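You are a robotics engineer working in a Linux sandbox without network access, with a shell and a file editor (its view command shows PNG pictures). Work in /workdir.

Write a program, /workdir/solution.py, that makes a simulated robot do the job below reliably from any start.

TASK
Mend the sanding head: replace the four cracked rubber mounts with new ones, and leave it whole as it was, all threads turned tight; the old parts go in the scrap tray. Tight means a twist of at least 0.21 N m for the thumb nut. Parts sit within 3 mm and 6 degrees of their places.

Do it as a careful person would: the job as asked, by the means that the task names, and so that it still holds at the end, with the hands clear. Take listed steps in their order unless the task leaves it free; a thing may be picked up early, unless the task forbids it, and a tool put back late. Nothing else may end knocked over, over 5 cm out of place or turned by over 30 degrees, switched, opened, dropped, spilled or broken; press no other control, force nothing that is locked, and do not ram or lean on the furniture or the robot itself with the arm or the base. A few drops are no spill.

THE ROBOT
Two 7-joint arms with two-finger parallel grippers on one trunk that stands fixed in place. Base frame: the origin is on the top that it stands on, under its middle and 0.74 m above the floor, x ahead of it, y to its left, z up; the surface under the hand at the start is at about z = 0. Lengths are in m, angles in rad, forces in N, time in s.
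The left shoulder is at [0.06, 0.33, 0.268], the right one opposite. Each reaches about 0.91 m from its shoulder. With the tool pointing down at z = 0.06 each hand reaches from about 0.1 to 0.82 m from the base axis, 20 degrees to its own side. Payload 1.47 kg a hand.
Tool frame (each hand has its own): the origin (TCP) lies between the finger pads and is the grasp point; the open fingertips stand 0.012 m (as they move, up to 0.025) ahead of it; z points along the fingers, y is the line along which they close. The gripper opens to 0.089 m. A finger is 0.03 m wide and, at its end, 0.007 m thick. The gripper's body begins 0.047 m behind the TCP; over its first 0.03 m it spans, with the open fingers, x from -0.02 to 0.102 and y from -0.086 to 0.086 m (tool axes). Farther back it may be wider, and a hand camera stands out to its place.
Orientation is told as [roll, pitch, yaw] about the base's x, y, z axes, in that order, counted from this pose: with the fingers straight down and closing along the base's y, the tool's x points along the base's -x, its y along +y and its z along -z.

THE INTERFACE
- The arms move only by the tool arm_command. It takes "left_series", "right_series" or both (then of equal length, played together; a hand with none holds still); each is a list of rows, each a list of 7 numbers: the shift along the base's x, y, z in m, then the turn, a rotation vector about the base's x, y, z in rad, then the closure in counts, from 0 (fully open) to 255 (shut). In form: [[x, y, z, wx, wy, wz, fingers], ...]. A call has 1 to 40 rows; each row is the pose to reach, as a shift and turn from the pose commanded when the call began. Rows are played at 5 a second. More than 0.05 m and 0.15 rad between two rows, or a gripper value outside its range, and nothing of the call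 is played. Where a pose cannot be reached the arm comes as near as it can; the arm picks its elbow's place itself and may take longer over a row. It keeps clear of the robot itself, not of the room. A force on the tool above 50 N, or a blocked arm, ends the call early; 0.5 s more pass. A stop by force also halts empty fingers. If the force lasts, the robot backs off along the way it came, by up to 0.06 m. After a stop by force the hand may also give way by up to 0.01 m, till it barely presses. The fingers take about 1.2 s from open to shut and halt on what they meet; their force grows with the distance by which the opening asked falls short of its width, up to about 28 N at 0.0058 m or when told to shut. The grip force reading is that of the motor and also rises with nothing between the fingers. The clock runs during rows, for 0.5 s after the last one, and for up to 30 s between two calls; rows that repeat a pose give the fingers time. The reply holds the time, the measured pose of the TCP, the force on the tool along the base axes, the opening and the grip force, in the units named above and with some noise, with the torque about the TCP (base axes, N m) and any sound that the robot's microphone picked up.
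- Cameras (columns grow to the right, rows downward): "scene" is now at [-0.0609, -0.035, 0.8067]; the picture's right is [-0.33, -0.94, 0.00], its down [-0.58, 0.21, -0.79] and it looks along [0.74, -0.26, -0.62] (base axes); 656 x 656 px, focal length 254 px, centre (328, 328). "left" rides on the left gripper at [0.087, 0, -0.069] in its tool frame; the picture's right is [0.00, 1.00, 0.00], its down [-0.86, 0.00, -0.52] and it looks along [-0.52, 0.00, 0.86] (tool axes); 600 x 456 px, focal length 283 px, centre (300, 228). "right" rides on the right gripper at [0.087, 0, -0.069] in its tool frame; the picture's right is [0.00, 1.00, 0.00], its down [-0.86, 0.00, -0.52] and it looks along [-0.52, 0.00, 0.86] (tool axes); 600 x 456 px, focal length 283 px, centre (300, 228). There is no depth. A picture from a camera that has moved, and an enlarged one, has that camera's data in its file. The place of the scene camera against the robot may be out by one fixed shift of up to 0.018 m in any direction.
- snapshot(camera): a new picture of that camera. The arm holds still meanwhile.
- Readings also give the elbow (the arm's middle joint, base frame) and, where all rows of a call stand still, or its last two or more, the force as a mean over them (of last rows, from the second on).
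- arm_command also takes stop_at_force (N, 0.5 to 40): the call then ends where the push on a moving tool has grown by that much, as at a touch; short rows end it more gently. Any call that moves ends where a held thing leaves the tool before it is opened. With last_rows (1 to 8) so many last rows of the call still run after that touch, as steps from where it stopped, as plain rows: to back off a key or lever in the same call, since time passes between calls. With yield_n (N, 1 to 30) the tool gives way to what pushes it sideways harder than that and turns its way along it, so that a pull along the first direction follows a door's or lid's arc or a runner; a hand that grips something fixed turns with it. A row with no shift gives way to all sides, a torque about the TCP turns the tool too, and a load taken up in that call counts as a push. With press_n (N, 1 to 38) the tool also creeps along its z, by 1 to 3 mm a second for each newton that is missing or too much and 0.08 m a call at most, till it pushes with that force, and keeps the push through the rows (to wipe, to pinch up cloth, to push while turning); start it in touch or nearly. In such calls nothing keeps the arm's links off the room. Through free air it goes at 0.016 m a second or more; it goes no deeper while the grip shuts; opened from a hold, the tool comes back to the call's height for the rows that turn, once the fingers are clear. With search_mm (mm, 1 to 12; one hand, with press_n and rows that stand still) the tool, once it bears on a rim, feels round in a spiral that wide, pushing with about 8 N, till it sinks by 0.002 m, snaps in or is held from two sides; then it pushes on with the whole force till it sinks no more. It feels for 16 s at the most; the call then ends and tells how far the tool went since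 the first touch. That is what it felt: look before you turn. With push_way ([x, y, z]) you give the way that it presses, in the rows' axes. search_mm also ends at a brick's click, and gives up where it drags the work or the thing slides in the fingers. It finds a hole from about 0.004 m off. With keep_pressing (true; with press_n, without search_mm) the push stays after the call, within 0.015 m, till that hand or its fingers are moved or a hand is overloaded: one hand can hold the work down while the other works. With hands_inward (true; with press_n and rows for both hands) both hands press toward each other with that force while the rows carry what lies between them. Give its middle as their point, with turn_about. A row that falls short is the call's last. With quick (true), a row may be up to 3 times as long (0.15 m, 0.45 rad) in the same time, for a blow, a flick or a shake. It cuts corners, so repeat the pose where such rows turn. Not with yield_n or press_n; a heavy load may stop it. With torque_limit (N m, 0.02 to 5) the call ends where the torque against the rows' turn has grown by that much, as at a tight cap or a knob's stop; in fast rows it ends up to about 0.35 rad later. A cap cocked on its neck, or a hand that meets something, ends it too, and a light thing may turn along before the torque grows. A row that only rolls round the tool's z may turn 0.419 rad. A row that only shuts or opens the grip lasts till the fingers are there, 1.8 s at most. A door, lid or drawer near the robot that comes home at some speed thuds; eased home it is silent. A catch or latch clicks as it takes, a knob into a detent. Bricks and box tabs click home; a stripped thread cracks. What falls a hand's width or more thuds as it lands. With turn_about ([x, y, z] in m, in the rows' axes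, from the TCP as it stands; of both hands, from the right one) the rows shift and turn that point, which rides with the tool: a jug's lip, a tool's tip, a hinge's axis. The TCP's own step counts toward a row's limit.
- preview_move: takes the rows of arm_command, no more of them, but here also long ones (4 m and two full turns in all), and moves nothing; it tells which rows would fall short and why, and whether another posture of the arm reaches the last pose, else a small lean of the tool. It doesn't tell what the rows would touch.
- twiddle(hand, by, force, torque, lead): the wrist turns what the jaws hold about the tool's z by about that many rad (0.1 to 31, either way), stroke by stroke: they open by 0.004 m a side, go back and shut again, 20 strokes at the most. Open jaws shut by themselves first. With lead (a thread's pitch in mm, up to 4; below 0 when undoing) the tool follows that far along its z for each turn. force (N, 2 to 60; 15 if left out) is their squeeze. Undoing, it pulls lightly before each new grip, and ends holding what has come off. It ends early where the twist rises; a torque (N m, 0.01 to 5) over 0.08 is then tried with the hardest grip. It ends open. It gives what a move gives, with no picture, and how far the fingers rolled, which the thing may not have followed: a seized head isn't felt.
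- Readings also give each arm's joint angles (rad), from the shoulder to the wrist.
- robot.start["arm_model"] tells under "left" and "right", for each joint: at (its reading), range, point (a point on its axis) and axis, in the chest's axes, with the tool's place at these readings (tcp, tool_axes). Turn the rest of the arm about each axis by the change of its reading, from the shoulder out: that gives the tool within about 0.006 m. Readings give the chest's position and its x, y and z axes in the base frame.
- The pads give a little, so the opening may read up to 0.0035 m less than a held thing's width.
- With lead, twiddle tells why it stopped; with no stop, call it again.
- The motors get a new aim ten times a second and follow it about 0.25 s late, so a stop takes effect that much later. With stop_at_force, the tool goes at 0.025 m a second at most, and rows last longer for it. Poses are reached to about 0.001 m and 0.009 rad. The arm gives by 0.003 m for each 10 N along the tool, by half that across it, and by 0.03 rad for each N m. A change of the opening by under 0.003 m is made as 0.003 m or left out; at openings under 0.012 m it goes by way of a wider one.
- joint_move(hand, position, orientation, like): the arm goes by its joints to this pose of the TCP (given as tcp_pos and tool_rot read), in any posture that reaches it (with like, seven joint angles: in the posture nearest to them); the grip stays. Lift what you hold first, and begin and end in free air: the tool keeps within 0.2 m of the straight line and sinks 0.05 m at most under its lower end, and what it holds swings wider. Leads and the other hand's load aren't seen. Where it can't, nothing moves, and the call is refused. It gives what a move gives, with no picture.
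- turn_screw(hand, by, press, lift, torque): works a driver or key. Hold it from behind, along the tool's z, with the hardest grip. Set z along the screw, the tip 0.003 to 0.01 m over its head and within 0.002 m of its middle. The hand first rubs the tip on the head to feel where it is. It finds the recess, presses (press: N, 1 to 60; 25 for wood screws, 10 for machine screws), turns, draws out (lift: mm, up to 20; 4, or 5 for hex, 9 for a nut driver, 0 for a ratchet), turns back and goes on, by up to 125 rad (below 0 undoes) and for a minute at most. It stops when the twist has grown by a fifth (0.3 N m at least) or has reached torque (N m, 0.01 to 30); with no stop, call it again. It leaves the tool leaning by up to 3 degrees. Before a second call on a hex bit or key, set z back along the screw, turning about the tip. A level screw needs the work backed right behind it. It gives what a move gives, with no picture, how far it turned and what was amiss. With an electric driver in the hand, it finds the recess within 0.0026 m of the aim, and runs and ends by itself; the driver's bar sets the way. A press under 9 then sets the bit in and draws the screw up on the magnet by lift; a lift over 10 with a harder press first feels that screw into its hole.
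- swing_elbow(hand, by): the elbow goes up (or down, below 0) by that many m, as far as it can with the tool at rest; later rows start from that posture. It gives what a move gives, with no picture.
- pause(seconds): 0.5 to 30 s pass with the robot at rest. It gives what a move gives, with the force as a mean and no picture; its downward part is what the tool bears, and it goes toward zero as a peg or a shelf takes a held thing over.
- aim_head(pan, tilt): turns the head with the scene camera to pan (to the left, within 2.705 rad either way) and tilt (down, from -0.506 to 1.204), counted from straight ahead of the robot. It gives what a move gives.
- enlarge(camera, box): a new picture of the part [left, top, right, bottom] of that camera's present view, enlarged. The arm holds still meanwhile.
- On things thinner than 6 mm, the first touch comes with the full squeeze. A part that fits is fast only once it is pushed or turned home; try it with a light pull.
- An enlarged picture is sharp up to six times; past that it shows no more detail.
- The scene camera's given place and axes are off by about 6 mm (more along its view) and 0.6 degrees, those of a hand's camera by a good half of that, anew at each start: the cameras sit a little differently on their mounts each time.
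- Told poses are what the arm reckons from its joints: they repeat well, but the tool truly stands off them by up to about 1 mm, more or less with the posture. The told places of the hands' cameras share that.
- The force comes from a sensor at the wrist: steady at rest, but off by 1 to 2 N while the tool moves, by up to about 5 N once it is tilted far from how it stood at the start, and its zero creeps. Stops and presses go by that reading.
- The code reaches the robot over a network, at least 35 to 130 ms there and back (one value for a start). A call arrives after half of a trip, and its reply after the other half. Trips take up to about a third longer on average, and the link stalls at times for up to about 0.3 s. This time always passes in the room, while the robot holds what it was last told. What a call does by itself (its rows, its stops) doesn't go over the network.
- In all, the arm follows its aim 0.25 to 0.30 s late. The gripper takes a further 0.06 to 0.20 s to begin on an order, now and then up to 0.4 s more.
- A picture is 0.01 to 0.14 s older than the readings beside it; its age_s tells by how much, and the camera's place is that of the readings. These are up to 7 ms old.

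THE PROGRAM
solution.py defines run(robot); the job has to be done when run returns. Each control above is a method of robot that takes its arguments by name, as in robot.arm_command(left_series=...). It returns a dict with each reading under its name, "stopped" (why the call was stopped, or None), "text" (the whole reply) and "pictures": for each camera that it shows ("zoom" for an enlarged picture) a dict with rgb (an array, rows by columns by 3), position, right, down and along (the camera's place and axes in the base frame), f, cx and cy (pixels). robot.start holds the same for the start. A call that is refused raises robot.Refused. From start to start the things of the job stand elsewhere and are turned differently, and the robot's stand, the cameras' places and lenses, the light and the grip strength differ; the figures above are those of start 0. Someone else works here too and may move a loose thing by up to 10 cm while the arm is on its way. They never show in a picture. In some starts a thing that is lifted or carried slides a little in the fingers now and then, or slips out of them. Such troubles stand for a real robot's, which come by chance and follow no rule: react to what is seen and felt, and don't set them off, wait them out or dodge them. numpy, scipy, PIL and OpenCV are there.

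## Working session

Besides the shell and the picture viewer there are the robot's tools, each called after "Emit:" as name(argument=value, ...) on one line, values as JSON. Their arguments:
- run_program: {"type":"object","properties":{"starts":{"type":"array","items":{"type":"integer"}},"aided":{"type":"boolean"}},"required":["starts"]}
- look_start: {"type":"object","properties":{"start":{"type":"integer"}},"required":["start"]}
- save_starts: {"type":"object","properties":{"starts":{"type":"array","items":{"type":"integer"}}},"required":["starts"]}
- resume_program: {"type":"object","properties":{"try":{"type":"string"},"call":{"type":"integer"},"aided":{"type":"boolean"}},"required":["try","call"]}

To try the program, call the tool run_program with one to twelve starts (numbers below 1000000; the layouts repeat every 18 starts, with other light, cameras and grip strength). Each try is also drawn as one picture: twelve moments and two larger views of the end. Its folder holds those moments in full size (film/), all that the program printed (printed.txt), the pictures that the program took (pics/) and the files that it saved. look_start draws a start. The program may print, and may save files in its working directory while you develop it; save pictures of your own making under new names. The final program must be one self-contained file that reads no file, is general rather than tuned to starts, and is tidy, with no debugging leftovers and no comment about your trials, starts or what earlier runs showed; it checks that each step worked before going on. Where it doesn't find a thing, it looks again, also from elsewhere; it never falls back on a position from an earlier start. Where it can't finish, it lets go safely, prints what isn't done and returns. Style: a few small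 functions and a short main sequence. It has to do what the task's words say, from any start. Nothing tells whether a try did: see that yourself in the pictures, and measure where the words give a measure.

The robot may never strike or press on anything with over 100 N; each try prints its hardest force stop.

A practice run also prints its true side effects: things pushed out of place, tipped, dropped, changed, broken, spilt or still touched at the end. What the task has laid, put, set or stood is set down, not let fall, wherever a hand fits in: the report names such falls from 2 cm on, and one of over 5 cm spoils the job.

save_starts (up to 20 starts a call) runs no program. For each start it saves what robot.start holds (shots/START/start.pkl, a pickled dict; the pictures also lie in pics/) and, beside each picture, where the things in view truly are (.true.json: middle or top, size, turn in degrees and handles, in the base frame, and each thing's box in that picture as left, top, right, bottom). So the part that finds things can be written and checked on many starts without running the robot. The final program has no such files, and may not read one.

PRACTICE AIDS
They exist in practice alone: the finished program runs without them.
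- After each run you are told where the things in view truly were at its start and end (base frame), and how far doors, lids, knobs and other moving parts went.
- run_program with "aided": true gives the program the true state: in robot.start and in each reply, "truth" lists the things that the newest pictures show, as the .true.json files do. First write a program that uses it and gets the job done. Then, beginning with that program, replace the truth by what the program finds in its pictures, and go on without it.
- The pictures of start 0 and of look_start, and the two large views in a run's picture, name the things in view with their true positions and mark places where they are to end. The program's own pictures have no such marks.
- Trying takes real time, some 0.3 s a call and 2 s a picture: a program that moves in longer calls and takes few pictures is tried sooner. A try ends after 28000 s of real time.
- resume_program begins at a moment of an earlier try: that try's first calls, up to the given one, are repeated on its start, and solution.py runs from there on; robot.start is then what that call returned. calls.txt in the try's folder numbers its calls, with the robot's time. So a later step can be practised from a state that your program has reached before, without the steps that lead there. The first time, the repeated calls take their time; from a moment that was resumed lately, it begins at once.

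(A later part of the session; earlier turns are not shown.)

```bash
cd /workdir; ls; ls dev; wc -l dev/main.py; sed -n 1,330p dev/main.py
```

```text
build.sh
cal0.py
colstat.py
dev
dr.py
drop.sh
e1.py
e2.py
e3.py
e4.py
e5.py
e6.py
elb.py
ev.py
ev2.sh
f.sh
fk.py
lib0.py
mont.py
ortho.py
pics
post.py
runs
shots
show.sh
slides.py
solution.py
start0
__pycache__
armgeo.py
collect.py
ed.py
main.py
main_v1.py
main_v10.py
main_v2.py
main_v3.py
main_v4.py
main_v5.py
main_v6.py
main_v7.py
main_v8.py
main_v9.py
offline.py
offpark.py
offtip.py
old_solution.py
sc_flip.py
sc_hard.py
sc_mount.py
sc_pad.py
shotstat.py
t_col.py
t_guess.py
t_spares.py
t_spot.py
t_wb.py
wrap.py
x1.py
x_awk.py
x_drop.py
x_moved.py
x_prev.py
x_slide.py
x_survey.py
1008 dev/main.py
"""Replaces the four rubber mounts of a sanding head, working with one arm and its hand camera.

Places on the bench are told in the frame of the head: u along the pad and away from the robot, v to its left.
The yaw of a hand is the direction in which its camera looks; the fingers close across it.
"""
from collections import namedtuple
from contextlib import suppress

import cv2
import numpy as np
from scipy.optimize import least_squares
from scipy.spatial.transform import Rotation

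# Ranges of hue in degrees, of saturation, and of brightness as a share of the green bench's (3 where overexposed)
COLOURS = dict(
    red=(-12, 6.2, 0.35, 1, 0.25, 9), salmon=(5.2, 15, 0.3, 0.56, 0.7, 9), rubber=(14, 29.5, 0.28, 1, 0.3, 9),
    orange=(14, 52, 0.58, 1, 3, 9), wood=(29.5, 52, 0.25, 0.58, 0.6, 9), straw=(29.5, 110, 0.2, 0.58, 3, 9),
    brass=(35, 64, 0.58, 1, 0.4, 9), green=(90, 165, 0.07, 0.3, 0.35, 2.5), slate=(175, 290, 0, 0.2, 0.65, 9),
    neutral=(-60, 300, 0, 0.024, 0.9, 9), warm=(-60, 185, 0, 0.07, 0.9, 9), glare=(-60, 300, 0, 0.24, 1.95, 9),
    pale=(-60, 300, 0, 0.2, 0.9, 9), black=(-60, 300, 0, 0.06, 0, 0.88), shade=(-60, 85, 0, 0.16, 0, 0.45))
STEEL, RUBBER = 'neutral warm glare', 'rubber orange'
BENCH_GREEN, TOP_GREY = np.array([0.878, 1, 0.896]), np.array([0.987, 1, 1.033])

# grip: height of the tool point over the top face; seat: height of that face in the whole head
Kind = namedtuple('Kind', 'name colour length width height grip seat')
PAD = Kind('pad', 'salmon', 0.174, 0.058, 0.034, -0.002, 0.141)
NUT = Kind('nut', 'brass', 0.028, 0.028, 0.012, 0.0145, 0.132)
WASHER = Kind('washer', STEEL, 0.024, 0.024, 0.006, 0.0203, 0.120)
PLATE = Kind('plate', STEEL, 0.170, 0.058, 0.010, 0.0125, 0.114)
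OLD = Kind('old mount', RUBBER, 0.016, 0.016, 0.030, 0.009, 0.104)
NEW = Kind('new mount', RUBBER, 0.016, 0.016, 0.030, 0.005, 0.104)
LYING = Kind('lying mount', RUBBER, 0.024, 0.016, 0.016, 0.011, None)
STUD_END = Kind('stud', 'pale', 0.008, 0.008, 0.006, 0, None)
TRAY = Kind('tray', 'red', 0.140, 0.110, 0.030, 0, None)
BLOCK = Kind('block', 'wood straw', 0.176, 0.080, 0.016, 0, None)
FINGER = Kind('finger', None, 0.030, 0.055, 0.065, 0, None)
SURROUNDINGS = Kind('surroundings', None, 0.2, 0.2, 0, 0, None)
# What to look for when a part may lie any way up
OUTLINES = dict.fromkeys((OLD, NEW), OLD._replace(name='mount')) | {PAD: PAD._replace(colour='salmon black shade')}
# Quarter turns that right a part: its shape as it lies, and for each turn the heights of its middle before and after,
# the grip told from that middle (ahead, up), and the pitch of the hand as it takes hold
TIPPING = {NEW: (LYING, [((0.008, 0.018), (0.016, 0.0185), 1.05)]),
           NUT: (NUT, [((0.006, 0.014), (0.013, 0.0195), 1.05), ((0.014, 0.006), (0.015, 0.013), 1.05)]),
           PAD: (OUTLINES[PAD], [((0.0135, 0.087), (0.075, 0.0155), 1.0), ((0.087, 0.0205), (0.0115, 0.065), 1.4)])}
MOUNT_HOLES = [(0.062, 0.018), (-0.062, 0.018), (0.062, -0.018), (-0.062, -0.018)]
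SCRAP_SPOTS = [(0.03, 0.02), (0.03, -0.02), (-0.03, 0.02), (-0.03, -0.02)]
CARRIER_TOP, SPINDLE_TOP, STUD, TRAY_FLOOR = 0.080, 0.131, 0.006, 0.004
THREAD_PITCH, THREAD_LENGTH, NUT_TWIST = 1.25, 0.0075, 0.3

BENCH_VIEWS = [(0.12, -0.12, 0.5), (-0.16, -0.1, 0.5), (-0.18, -0.04, 1)]  # u, v, yaw in half turns
TRAVEL_Z, HIGH_Z, FINGERTIP, WIDE_OPEN, LEG, EASY_REACH = 0.19, 0.23, 0.025, 0.089, 0.15, 0.6
# Joint angles that take the left elbow from the outside round the front, over the shoulder and to the inside
ELBOW_ROUND = [(1.9, -0.8, -1.5, 1.9, -0.8, 1.4, 0), (1.3, 0.5, -1.5, 1.9, 0.5, 1.2, 0),
               (-1.6, -0.6, 1.4, 2.1, 0.6, 1.2, 0)]
UP, FLAT = np.array([0, 0, 1.0]), np.array([1.0, 1.0, 0])


class Unfinished(Exception):
    pass


class Lost(Unfinished):
    pass


def turned(points, yaw):
    cos, sin = np.cos(yaw), np.sin(yaw)
    return np.asarray(points) @ [[cos, sin, 0], [-sin, cos, 0], [0, 0, 1]]


def rotation(angles):
    return Rotation.from_euler('xyz', angles)


def wrapped(angle, period=2 * np.pi):
    return (angle + period / 2) % period - period / 2


def apart(a, b):
    return np.linalg.norm((a - b)[..., :2], axis=-1)


def lattice(half_x, half_y, step):
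    xs, ys = (np.linspace(-half, half, 2 * int(round(half / step)) + 1) for half in (half_x, half_y))
    return np.stack(np.meshgrid(xs, ys, [0.0], indexing='ij'), -1)[:, :, 0]


class Thing:
    """A part or a place for one, told by the middle of its top face."""

    def __init__(self, kind, top, yaw=0.0, loose=True):
        self.kind, self.top, self.yaw, self.loose = kind, np.array(top, float), yaw, loose
        self.lost = False

    @property
    def round(self):
        return self.kind.length == self.kind.width

    def point(self, local):
        return self.top + turned(local, self.yaw)

    def local(self, points):
        return turned(points - self.top, -self.yaw)

    def covers(self, points, margin=0.0):
        return (abs(self.local(points)[..., :2]) < np.array([self.kind.length, self.kind.width]) / 2 + margin).all(-1)

    def move_to(self, place):
        self.top, self.yaw, self.loose = place.top.copy(), place.yaw, place.loose


# ---------------------------------------------------------------- seeing

def smoothed(picture):
    return cv2.GaussianBlur(picture['rgb'].astype('f4'), (0, 0), 1.0) + 4


def white_balance(picture):
    """The gains that give the bench its true green: it is a large area, a little less red than the greys. Or None."""
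    rgb = smoothed(picture)[::7, ::7]
    rgb = rgb[(rgb.min(-1) > 25) & (rgb.max(-1) < 255)]
    tints = np.log(rgb[:, ::2] / rgb[:, 1:2])
    offsets = tints - tints[::10, None]
    alike, greys = (abs(offsets) < 0.04).all(-1), (abs(offsets - [0.13, 0.08]) < [0.035, 0.09]).all(-1)
    best = (alike.sum(1) * greys.sum(1)).argmax()
    if min(alike[best].mean(), greys[best].mean()) < 0.03:
        return None
    bench = rgb[alike[best]]
    return BENCH_GREEN / np.median(bench / bench[:, 1:2], 0) / np.median(bench[:, 1])


def camera_frame(picture):
    return np.array([picture[key] for key in ('position', 'right', 'down', 'along')])


class View:
    """A picture as hue, saturation and brightness, with the place and axes of its camera."""

    def __init__(self, picture, gains, frame, fix=np.zeros(6)):
        self.f, self.centre, self.frame = picture['f'], np.array([picture['cx'], picture['cy']]) - 0.5, frame
        self.rgb = (smoothed(picture) * gains).astype('f4')
        self.hsv = cv2.cvtColor(self.rgb, cv2.COLOR_RGB2HSV)
        self.hsv[..., 0] = (self.hsv[..., 0] + 60) % 360 - 60
        self.hsv[smoothed(picture).max(-1) > 250, 2] = 3
        self.visible = np.ones(self.hsv.shape[:2], 'u1')
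        self.correct(fix)

    def correct(self, fix):
        self.origin = self.frame[0] + fix[:3] @ self.frame[1:]
        self.axes = Rotation.from_rotvec(fix[3:]).as_matrix() @ self.frame[1:]

    def pixel(self, points):
        rays = (points - self.origin) @ self.axes.T
        return rays[..., :2] / np.maximum(rays[..., 2:], 1e-3) * self.f + self.centre

    def place(self, pixels, z):
        rays = np.c_[(pixels - self.centre) / self.f, np.ones(len(pixels))] @ self.axes
        return self.origin + rays * (z - self.origin[2]) / rays[:, 2:]

    def sample(self, image, points):
        return cv2.remap(image.astype('f4'), self.pixel(points).astype('f4'), None, cv2.INTER_LINEAR)

    def shows(self, colour, points):
        masks = [cv2.inRange(self.hsv, COLOURS[name][::2], COLOURS[name][1::2]) for name in colour.split()]
        return self.sample(np.any(masks, 0) * self.visible, points)

    def hide(self, thing):
        outline = thing.point(rim(thing)[0] + 0.005 * rim(thing)[1])
        pixels = self.pixel(np.vstack([outline, outline - thing.kind.height * UP]))
        cv2.fillConvexPoly(self.visible, cv2.convexHull(np.clip(pixels, -5000, 5000).astype('i4')), 0)


def rim(thing):
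    """Points on the edge of the top face and their outward normals, in the thing's own frame."""
    half = np.array([thing.kind.length, thing.kind.width, 0]) / 2
    if thing.round:
        normals = np.array([turned([1, 0, 0], angle) for angle in np.radians(np.arange(0, 360, 7.5))])
        return normals * half, normals
    normals = np.repeat([[1, 0, 0], [0, 1, 0], [-1, 0, 0], [0, -1, 0]], 24, 0)
    return (normals + turned(normals, np.pi / 2) * np.tile(np.linspace(-0.85, 0.85, 24), 4)[:, None]) * half, normals


def stencil(kind, yaw, step):
    border = kind.width / 6
    half = step * np.ceil((np.hypot(kind.length, kind.width) / 2 + border) / step)
    x, y, _ = np.moveaxis(abs(turned(lattice(half, half, step), -yaw)), -1, 0)
    beyond = np.hypot(x, y) - kind.width / 2 if kind.length == kind.width else \
        np.maximum(x - kind.length / 2, y - kind.width / 2)
    inside, around = beyond < 0, (beyond >= 0) & (beyond < border)
    return (inside / inside.sum() - around / around.sum()).astype('f4')


def match(views, thing, reach, allowed=lambda points: True):
    """The best likeness of the thing within reach of its place, and how like it is, up to 1."""
    kind, step = thing.kind, thing.kind.width / 14
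    points = thing.top + lattice(reach + kind.length * 0.7, reach + kind.length * 0.7, step)
    mask = np.max([view.shows(kind.colour, points) for view in views], 0)
    near = (apart(points, thing.top) <= reach) & allowed(points)
    yaws = thing.yaw + np.radians([0] if thing.round else np.arange(-90, 90, 5))
    scores = np.array([cv2.filter2D(mask, -1, stencil(kind, yaw, step)) * near for yaw in yaws])
    turn, i, j = np.unravel_index(scores.argmax(), scores.shape)
    return Thing(kind, points[i, j], yaws[turn]), scores.max()


def edges(view, thing, reach):
    points, normals = rim(thing)
    lines = thing.point(points[:, None] + normals[:, None] * np.linspace(-reach, reach, 31)[:, None])
    inside = view.shows(thing.kind.colour, lines)
    seen = view.sample(view.visible, lines).min(1) > 0.99
    good = seen & (inside[:, :4].mean(1) > 0.9) & (inside[:, -4:].mean(1) < 0.1)
    offsets = (inside.sum(1, keepdims=True) - 15.5) / 15 * reach
    return view.pixel(thing.point(points + normals * offsets))[good], points[good], normals[good]


def fit(views, thing, reaches, fix=None):
    """Moves the thing onto its edges in the views, and with fix the camera too. Tells the share that agrees."""
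    def misfit(x):
        trial = Thing(thing.kind, [x[0], x[1], thing.top[2]], x[2])
        for view in views if fix is not None else []:
            view.correct(x[4:])
        gaps = [((trial.local(view.place(pixels, trial.top[2])) - points) * normals).sum(1) - x[3]
                for view, (pixels, points, normals) in zip(views, found)]
        return np.concatenate(gaps + [x[3:4], 0.05 * (x[:3] - [*thing.top[:2], thing.yaw]) * [1, 1, 0.1]])

    x = np.r_[thing.top[:2], thing.yaw, 0, [] if fix is None else fix]
    for reach in reaches:
        found = [edges(view, thing, reach) for view in views]
        x = least_squares(misfit, x, loss='soft_l1', f_scale=2e-4, max_nfev=100).x
        thing.top[:2], thing.yaw = x[:2], x[2]
    if fix is not None:
        fix[:] = x[4:]
    return (abs(misfit(x)[:-4]) < 7e-4).sum() / len(views) / len(rim(thing)[0])


def measure(view, thing):
    """The thing as a close view shows it, its likeness, and the share of its edges that agree.
    A standing mount is told by the bright end of its stud, with rubber all round it."""
    def in_rubber(points):
        return np.mean([view.shows(RUBBER, points + step - STUD * UP) for step in 0.8 * rim(thing)[0][::4]], 0) > 0.5

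    reach = 0.015 + thing.kind.width / 2
    if thing.kind in (OLD, NEW):
        found, score = match([view], Thing(STUD_END, thing.top + 0.7 * STUD * UP, thing.yaw), reach, in_rubber)
    else:
        found, score = match([view], thing, reach)
    share = fit([view], found, (0.002 + found.kind.width / 10, 0.0025, 0.0015))
    return Thing(thing.kind, [*found.top[:2], thing.top[2]], found.yaw), score, share


# ---------------------------------------------------------------- moving

class Hand:
    def __init__(self, robot, side):
        self.robot, self.side, self.mirror = robot, side, 1 if side == 'left' else -1
        self.shoulder = np.array([0.06, 0.33 * self.mirror, 0])
        self.opening, self.tilt, self.held, self.widths = WIDE_OPEN, (0, 0), None, (0, 0)
        self.gains, self.fix, self.heard = None, np.zeros(6), ''
        self.by_wall = side == 'left'
        self.note(robot.start)
        self.lens = robot.start['pictures'][side]
        frame = camera_frame(self.lens)
        frame[0] -= self.position
        self.camera = rotation(self.angles).inv().apply(frame)

    def read(self, name):
        return np.array(self.reply[f'{self.side}_{name}'])

    def note(self, reply, trust=1.0):
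        """Keeps track of the commanded pose, drawn toward the measured one, and of the thing in the fingers."""
        self.reply, self.heard = reply, self.heard + (reply.get('heard') or '')
        position, angles = self.read('tcp_pos'), self.read('tool_rot')
        if trust < 1 and not reply['stopped'] and np.linalg.norm(position - self.position) < 0.004:
            self.position = self.position + trust * (position - self.position)
            self.angles = self.angles + trust * wrapped(angles - self.angles)
        else:
            expected = self.bearing(position) + np.pi + self.mirror * self.read('joint angles')[6]
            angles[2] = expected + wrapped(angles[2] - expected)
            self.position, self.angles = position, angles
        if self.held and ('left the tool' in reply['text'] or not self.widths[0] < self.read('width') < self.widths[1]):
            lost, self.held = self.held, None
            if lost.loose:
                lost.top[:2] = position[:2]
            raise Lost(f'the {lost.kind.name} is not in the fingers')
        return reply['text']

    def bearing(self, position):
        return np.arctan2(*(position - self.shoulder)[1::-1])

    def reaches(self, points):
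        return (apart(points, self.shoulder) > (0.23 if self.by_wall else 0.18)) & (apart(points, self.shoulder) < 0.69)

    def wrist_turn(self, position, yaw):
        return wrapped(yaw - self.bearing(position) - np.pi)

    def unwound(self, position, yaw):
        return self.bearing(position) + np.pi + self.wrist_turn(position, yaw)

    def play(self, rows, trust=0.3, **options):
        series = [[*map(float, row), max(0.0, 255 * (1 - self.opening / WIDE_OPEN))] for row in rows]
        return self.note(self.robot.arm_command(**{self.side + '_series': series}, **options), trust)

    def go(self, position, yaw=None, step=0.035, **options):
        """A straight move with the fingers down, or at the set roll and pitch. False if something stopped it."""
        position = np.array(position, float)
        yaw = self.angles[2] if yaw is None else self.unwound(position, yaw)
        for _ in range(4):
            shift, turn = position - self.position, [*self.tilt, yaw] - self.angles
            count = int(max(1, np.ceil(np.linalg.norm(shift) / step), np.ceil(np.linalg.norm(turn) / 0.14)))
            shares = np.arange(1, min(count, 22) + 1)[:, None] / count
            turns = rotation(self.angles + shares * turn) * rotation(self.angles).inv()
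            self.position, self.angles = self.position + shares[-1] * shift, self.angles + shares[-1] * turn
            self.play(np.c_[shares * shift, turns.as_rotvec()], **options)
            if shares[-1] == 1 or self.reply['stopped']:
                break
        return not self.reply['stopped']

    def level(self, z, **options):
        return self.go([*self.position[:2], z], **options)

    def feel(self, position, force=4):
        """A slow move that ends at a touch; as the force is noisy, a touch has to be felt twice. True if it touched."""
        return not any(self.go(position, step=0.003, stop_at_force=force) for _ in range(2))

    def travel(self, position, yaw, within=0.01):
        """Up, across and down. The arm by the wall goes in short legs and minds its elbow between them."""
        if self.position[2] < TRAVEL_Z - 0.005:
            self.level(TRAVEL_Z)
        if any(self.tilt):
            self.tilt = 0, 0
            self.go(self.position)
```

```bash
cd /workdir; sed -n 330,680p dev/main.py
```

```text
            self.go(self.position)
        over = np.array([*position[:2], max(TRAVEL_Z, position[2])])
        for _ in range(12 if self.reaches(over) else 0):
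            self.mind_elbow(over)
            start, turn = self.position, self.unwound(over, yaw) - self.angles[2]
            share = 1 / max(1, np.ceil(apart(over, start) / LEG), np.ceil(abs(turn) / 1.7)) if self.by_wall else 1
            if not self.go(start + share * (over - start), self.angles[2] + share * turn):
                self.go(start)
                break
            if share == 1:
                if (position[2] >= TRAVEL_Z or self.go(position)) and apart(self.position, position) < within:
                    return
                break
        raise Unfinished('the arm is blocked or out of reach')

    def lean(self):
        return -self.mirror * turned(self.read('elbow') - self.shoulder, -self.bearing(self.position))[1]

    def swing(self, by):
        self.note(self.robot.swing_elbow(hand=self.side, by=float(by)))

    def mind_elbow(self, goal):
        """A low elbow meets the trunk; by the wall, an upright one can rise into a shelf or fall toward the wall."""
        self.turn_elbow_inward()
        if self.by_wall and self.lean() < (0.13 if apart(goal, self.shoulder) > 0.32 else 0.21):
            self.swing(-0.03)
        elif abs(self.lean()) > 0.245:
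            self.swing(max(0.02, 0.45 - self.read('elbow')[2]))

    def turn_elbow_inward(self):
        """An elbow that has to pass over the shoulder does so with the arm turned well away from the wall."""
        if not self.by_wall or self.lean() >= 0.015 or apart(self.position, self.shoulder) > EASY_REACH:
            return
        swivel, lift = self.read('joint angles')[:2]
        postures = np.array(ELBOW_ROUND[1 if lift > 0.05 else 0 if swivel > 0.5 else 2:])
        self.level(max(self.position[2], HIGH_Z))
        station = self.position if len(postures) == 1 else self.shoulder + turned([0.5, 0, HIGH_Z], -0.5)
        postures[:, 0] -= self.bearing(station)
        for posture in postures:
            self.note(self.robot.joint_move(hand=self.side, position=station.tolist(), like=posture.tolist(),
                                            orientation=[0, 0, float(wrapped(self.bearing(station) + np.pi))]))
            if self.reply['stopped']:
                break
        if self.lean() < 0.015:
            raise Unfinished('the elbow cannot be kept clear of the wall')

    def jaws(self, opening):
        self.opening = opening
        self.play(np.zeros((1, 6)), trust=0)

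    def grasp(self, thing, askew=False):
        self.held, self.widths = thing, (0.003, WIDE_OPEN) if askew else thing.kind.width * np.array([0.75, 1.15])
        self.jaws(0)

    def let_go(self, opening):
        self.held = None
        self.jaws(opening)

    def press(self, force, **options):
        return self.play(np.zeros((2 if options else 10, 6)), trust=1, press_n=force, **options)

    def twiddle(self, by, **options):
        """Turns a nut, with the first stroke in the middle of the wrist's range."""
        self.go(self.position, self.angles[2] + np.sign(by) * np.pi / 2 - self.mirror * self.read('joint angles')[6])
        text = self.note(self.robot.twiddle(hand=self.side, by=by, lead=float(np.sign(by)) * THREAD_PITCH, **options))
        self.opening = float(self.read('width'))
        return text

    def look(self, point=None, radius=1.0):
        """A view from the hand at rest, enlarged round the point if one is given."""
        self.note(self.robot.pause(seconds=0.5), trust=0)
        frame = rotation(self.read('tool_rot')).apply(self.camera)
        frame[0] += self.read('tcp_pos')
        if point is None:
            picture = self.robot.snapshot(camera=self.side)['pictures'][self.side]
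        else:
            size, ray = np.array(self.lens['rgb'].shape[1::-1]), frame[1:] @ (point - frame[0])
            half = size * np.clip(self.lens['f'] * radius / ray[2] / size[1], 1 / 12, 1 / 2)
            middle = np.clip(size / 2 + self.lens['f'] * ray[:2] / ray[2], half, size - half)
            box = [int(round(edge)) for edge in np.r_[middle - half, middle + half]]
            picture = self.robot.enlarge(camera=self.side, box=box)['pictures']['zoom']
        if self.gains is None:
            self.gains = white_balance(picture)
        return View(picture, 0 if self.gains is None else self.gains, frame, self.fix)

    def open_fingers(self):
        yaw = self.angles[2]
        return [Thing(FINGER, self.position + turned([0, y, 0.05], yaw), yaw) for y in (-0.068, 0.068)]


# ---------------------------------------------------------------- finding room

def opening_for(kind, askew=False):
    return min(kind.length + 0.028, WIDE_OPEN) if askew else kind.width + (0.026 if kind.name == 'pad' else 0.014)


def hand_boxes(kind, askew=False):
    """The open hand as boxes round the tool point: back, front, half width, underside."""
    half = opening_for(kind, askew) / 2
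    return [(-0.015, 0.015, half + 0.008, -0.025), (-0.018, 0.018, half + 0.016, -0.015),
            (-0.02, 0.02, half + 0.03, 0.01), (-0.02, 0.02, half + 0.042, 0.025),
            (-0.102, 0.02, 0.05, 0.047), (-0.02, 0.02, 0.086, 0.047), (-0.102, 0.058, 0.06, 0.078)]


def laden_hand_boxes(kind):
    return hand_boxes(kind) + [(-kind.length / 2, kind.length / 2, kind.width / 2, -0.1)]


def slanted_hand_boxes(kind):
    """The further room that the hand needs to stand a thing on its end."""
    end, floor = kind.length / 2, -kind.height - kind.grip
    return [(0, end + 0.1, 0.09, floor + 0.02), (0, end + 0.16, 0.07, floor + 0.04),
            (0, end + 0.27, 0.09, floor + 0.09),
            (-end - 0.12, 0, 0.07, floor + (0.052 if kind.name == 'pad' else 0.016))]


def ease(hand, cloud, position, yaw, boxes):
    """How well a pose suits the hand: its gap to the obstacles, up to 0.02 m, less what is awkward for the arm."""
    x, y, z = turned(cloud[cloud[:, 2] > position[2] - FINGERTIP - 0.001] - position, -yaw).T
    gap = min(np.max([back - x, x - front, abs(y) - half, 2 * (under - z)], 0).min(initial=0.02)
              for back, front, half, under in boxes)
    reach = apart(position, hand.shoulder)
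    strain = max(0, (0.36 if hand.by_wall else 0.33) - reach, reach - EASY_REACH)
    return 2 * gap - 0.2 * strain - (abs(hand.wrist_turn(position, yaw)) > 2.4 or not hand.reaches(position))


class Bench:
    """What is known of the workplace: the head, the things, and where the green bench and the grey top lie bare."""
    STEP = 0.005

    def __init__(self, head, views, idle_hand):
        self.head, self.idle_hand, self.things = head, idle_hand, []
        self.cells = head.point(lattice(0.55, 0.4, self.STEP)) * FLAT
        u, v, _ = np.moveaxis(head.local(self.cells), -1, 0)
        self.green, grey = (self.opened(np.max([view.shows(colour, self.cells) for view in views], 0) > 0.9)
                            for colour in ('green', 'slate'))
        hull = cv2.convexHull(cv2.findNonZero(self.green.astype('u1')))
        outline = cv2.fillConvexPoly(np.zeros(u.shape, 'u1'), hull, 1) > 0
        self.inland = v - v[outline].min()
        before_bench = (u < u[outline].min()) & (self.inland > 0) & (v < 0.2)
        self.grey = grey & before_bench & (apart(self.cells, 0) > 0.2)
        self.ground = outline | before_bench & (apart(self.cells, 0) > 0.12)
        self.clutter = ~self.green & (outline | (v > 0) & (u > u[outline].min())) & ((abs(u) > 0.1) | (abs(v) > 0.08))

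    def tint(self, views):
        """The gains that give the grey top its true, faintly blue colour, by which it differs from steel."""
        colours = np.vstack([view.sample(view.rgb, self.cells)[self.grey & (view.shows('slate', self.cells) > 0.9)]
                             for view in views])
        return TOP_GREY / np.median(colours / colours[:, 1:2], 0) if len(colours) > 100 else 1

    @staticmethod
    def opened(mask):
        return cv2.morphologyEx(mask.astype('u1'), cv2.MORPH_OPEN, np.ones((3, 3))) > 0

    def at(self, grid, points):
        index = np.round(self.head.local(points)[..., :2] / self.STEP).astype(int) + np.array(grid.shape) // 2
        index = np.clip(index, 0, np.array(grid.shape) - 1)
        return grid[index[..., 0], index[..., 1]]

    def seat(self, kind, u=0.0, v=0.0):
        yaw = self.head.yaw + (np.pi / 2 if kind in (OLD, NEW) else np.pi)
        return Thing(kind, self.head.point([u, v, kind.seat - PAD.seat]), yaw, loose=False)

    def add(self, thing):
        self.things.append(thing)
        return thing

    def obstacles(self, but=None):
        """Points on the tops of all that the hand must keep off; clutter of unknown shape counts as tall."""
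        fixed = [lattice(0.086, 0.038, 0.01) + CARRIER_TOP * UP, lattice(0.07, 0.055, 0.01) + 0.008 * UP,
                 lattice(0.012, 0.03, 0.01) + [0, 0.065, 0.07], lattice(0.014, 0.014, 0.007) + 0.1 * UP,
                 SPINDLE_TOP * UP]
        clouds = [self.head.point(points - PAD.seat * UP) for points in fixed]
        clouds += [self.idle_hand + lattice(0.05, 0.05, 0.01), self.cells[::2, ::2][self.clutter[::2, ::2]] + 0.27 * UP]
        for thing in set(self.things) - {but}:
            kind = thing.kind
            top = rim(thing)[0] if kind is TRAY else lattice(kind.length / 2, kind.width / 2, 0.008)
            clouds.append(thing.point(top))
            if thing.loose and kind in (PAD, PLATE):  # room for the fingers that will fetch it
                clouds.append(thing.point(lattice(0.012, kind.width / 2 + 0.016, 0.008)))
        return np.vstack([cloud.reshape(-1, 3) for cloud in clouds])

    def parking_place(self, hand, kind, but=None, for_tipping=False):
        """A bare spot near the head with room for the hand. The plate goes to the far end, which leaves more room."""
        free = ~np.any([thing.covers(self.cells) for thing in self.things if thing.loose and thing is not but], 0)
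        margin = self.STEP * np.max([cv2.distanceTransform((bare & free).astype('u1'), cv2.DIST_L2, 3)
                                     for bare in (self.green, self.grey)], 0)
        reach = apart(self.cells, hand.shoulder)
        from_idle_hand = apart(np.linspace(self.head.top, self.cells, 12), self.idle_hand).min(0)
        roomy = (margin > kind.width / 2 + 0.012) & (reach > 0.24) & (reach < 0.66) & (from_idle_hand > 0.17)
        cloud, footprint = self.obstacles(but), lattice(kind.length / 2, kind.width / 2, 0.01)
        boxes = laden_hand_boxes(kind) + (slanted_hand_boxes(kind) if for_tipping else [])

        def yaws(spot):
            if for_tipping:  # the hand leans across the arm, and never back toward the wall
                across = np.pi * np.array([0.35, 0.5, 0.65])
                return hand.bearing(spot) + (across if hand.by_wall else np.r_[across, -across])
            return self.head.yaw + np.pi * np.array([1, 0.5, 1.5, 0.85, 1.15])

        def merit(place):
            edge = self.at(margin, place.point(footprint)).min()
            return -1 if edge < 0.008 else (
                ease(hand, cloud, place.top + kind.grip * UP, place.yaw, boxes)
                + 0.2 * min(edge, 0.04) + 0.05 * min(self.at(self.inland, place.top), 0.12)
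                - 0.04 * apart(place.top, self.head.top) - 0.004 * abs(hand.wrist_turn(place.top, place.yaw))
                - 0.01 * (kind.colour == STEEL and self.at(self.grey, place.top))
                + 0.07 * (kind is PLATE) * apart(place.top, hand.shoulder))
        best = max((Thing(kind, spot + kind.height * UP, yaw) for spot in self.cells[::3, ::3][roomy[::3, ::3]]
                    for yaw in yaws(spot)), key=merit, default=None)
        if best is None or merit(best) < -0.03:
            raise Unfinished(f'there is no room to put the {kind.name} down')
        return best


# ---------------------------------------------------------------- first look

def guess_head(robot):
    """Where the pad, or failing that the middle of the bench, shows in the first pictures."""
    views = [View(picture, gains, camera_frame(picture)) for picture in robot.start['pictures'].values()
             if (gains := white_balance(picture)) is not None]
    floor = lattice(0.8, 0.8, 0.01)
    green = [floor[(view.shows('green', floor) > 0.9) & (apart(floor, 0) < 0.75)] for view in views]
    if not sum(map(len, green)):
        raise Unfinished('the bench is not in view')
    middle = Thing(PAD, np.median(np.vstack(green), 0) + PAD.seat * UP)
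    pad, score = match(views, middle, 0.3)
    return pad if score > 0.2 else middle


def find_head(hand, guess):
    """Finds the pad from above, then measures it from three sides, which also tells how the camera truly sits."""
    bearing = hand.bearing(guess.top)
    hand.turn_elbow_inward()
    hand.level(0.305)
    hand.mind_elbow(guess.top)
    hand.go(guess.top * FLAT + 0.305 * UP)
    for shift in ((0, 0, 0), (0.1, 0, 0), (0, 0.1, 0), (0, -0.1, 0)):
        hand.travel(guess.top * FLAT + 0.3 * UP + turned(shift, bearing), bearing + np.pi)
        hand.gains = None
        views = [hand.look()]
        head, score = match(views, guess, 0.25)
        if score > 0.5:
            break
    else:
        raise Unfinished('the sanding head was not found')
    head.yaw = bearing + wrapped(head.yaw - bearing, np.pi)
    for u, turn in ((0, 1.5), (0, 1), (-0.04, 0.5), (0.05, 0.5)):
        hand.travel(head.point([u, 0, 0.065]), head.yaw + turn * np.pi)
        views.append(hand.look())
    if fit(views[1:], head, (0.012, 0.005, 0.002), hand.fix) < 0.5:
        raise Unfinished('the sanding head could not be measured')
    return head, views


def stand_aside(hand):
    """Takes the idle hand back to its own side, unless it is the one by the wall."""
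    if not hand.by_wall and hand.position[1] > -0.17:
        hand.go(hand.shoulder + [0.46, 0.16, hand.position[2]])


# ---------------------------------------------------------------- the job

class Job:
    def __init__(self, robot):
        guess = guess_head(robot)
        self.hand, self.idle = (Hand(robot, side) for side in ('left', 'right')[::1 if guess.top[1] > 0 else -1])
        self.guess, self.bench, self.spare_mounts = guess, None, []

    def survey(self):
        stand_aside(self.idle)
        head, views = find_head(self.hand, self.guess)
        views += [self.look_over(head, *pose) for pose in BENCH_VIEWS]
        bench = self.bench = Bench(head, views, self.idle.position)
        self.hand.gains *= bench.tint(views)
        self.tray, self.block = (bench.add(match(views, Thing(kind, head.top * FLAT + 0.016 * UP), 0.4)[0])
                                 for kind in (TRAY, BLOCK))
        self.tray.top[2] = TRAY.height
        bench.clutter = bench.opened(bench.clutter & ~self.tray.covers(bench.cells, 0.03)
                                     & ~self.block.covers(bench.cells, 0.03))
        self.parts = {kind: bench.add(bench.seat(kind)) for kind in (PAD, NUT, WASHER, PLATE)}
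        self.old_mounts = [bench.add(bench.seat(OLD, *hole)) for hole in MOUNT_HOLES]
        self.locate(self.tray)
        self.find_spares()

    def look_over(self, head, u, v, turn):
        self.hand.travel(head.point([u, v, 0.13]), head.yaw + turn * np.pi)
        return self.hand.look()

    def look_down(self, thing):
        """Brings the camera straight over the thing, with a long thing lying across the picture."""
        def station(yaw):
            return thing.top * FLAT + turned([0.08 - 0.4 * thing.kind.width, 0, 0], yaw) + height * UP
        hand, cloud, height = self.hand, self.bench.obstacles(), max(TRAVEL_Z, thing.top[2] + 0.08)
        yaws = thing.yaw + np.pi * (np.arange(0, 2, 0.25) if thing.round else np.array([0.5, 1.5]))
        yaw = max(yaws, key=lambda yaw: ease(hand, cloud, station(yaw), yaw, hand_boxes(thing.kind))
                  - 0.002 * abs(wrapped(yaw - hand.angles[2])))
        reach = apart(station(yaw), hand.shoulder)
        hand.travel(hand.shoulder + turned([np.clip(reach, 0.27, 0.66), 0, height], hand.bearing(station(yaw))), yaw,
                    within=0.06)
        return hand.look(thing.top, 0.02 + 0.6 * thing.kind.length)

    def spot(self, thing, least=0.8):
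        """Measures the thing at or near its place; the view that showed it, or None."""
        for _ in range(3):
            view = self.look_down(thing)
            found, score, share = measure(view, thing)
            if score < 0.4:
                return None
            settled = apart(found.top, thing.top) < 0.012 and abs(found.yaw - thing.yaw) < 0.3
            thing.move_to(found)
            if settled:
                return view if share > 0.4 or score > least else None
        return None

    def locate(self, thing):
        return self.spot(thing) or self.search(thing, thing)

    def within_reach(self, points):
        bench, reach = self.bench, apart(points, self.hand.shoulder)
        clear = cv2.dilate(bench.clutter.astype('u1'), np.ones((7, 7))) == 0
        under_head = bench.head.covers(points, 0.015) & (points[..., 2] < CARRIER_TOP / 2)
        return bench.at(bench.ground & clear, points) & ~under_head & (reach > 0.14) & (reach < 0.76)

    def likenesses(self, view, outline, thing, middle, reach):
        """What is most like the outline in a view: on the bench within reach of the middle, and on the head."""
        bench, kind = self.bench, outline.kind
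        twins = [other for other in bench.things if other is not thing and other.kind.colour == kind.colour]
        for other in twins + self.hand.open_fingers():
            view.hide(other)
        areas = [(middle, kind.height, reach)] + [(bench.head.top, kind.seat, 0.09)] * bool(kind.seat)
        return [match([view], Thing(kind, point * FLAT + z * UP, outline.yaw), radius, self.within_reach)
                for point, z, radius in areas]

    def confirm(self, outline, finds, least):
        """Moves the outline to the first of the best finds that a close look bears out; that view, or None."""
        for found, score in sorted(finds, key=lambda find: -find[1])[:4]:
            outline.move_to(found)
            with suppress(Unfinished):
                if score > 0.3 and (view := self.spot(outline, least)) and self.within_reach(outline.top):
                    return view
        return None

    def search(self, outline, thing):
        """Looks for the outline of a thing that fell or was moved: round its last place, then all over."""
        head, last, finds = self.bench.head, thing.top * FLAT, []
        self.hand.level(HIGH_Z)
        self.hand.jaws(WIDE_OPEN)
        with suppress(Unfinished):
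            finds += self.likenesses(self.look_down(Thing(SURROUNDINGS, last + 0.15 * UP)), outline, thing, last, 0.15)
        if view := self.confirm(outline, finds, 0.8):
            return view
```

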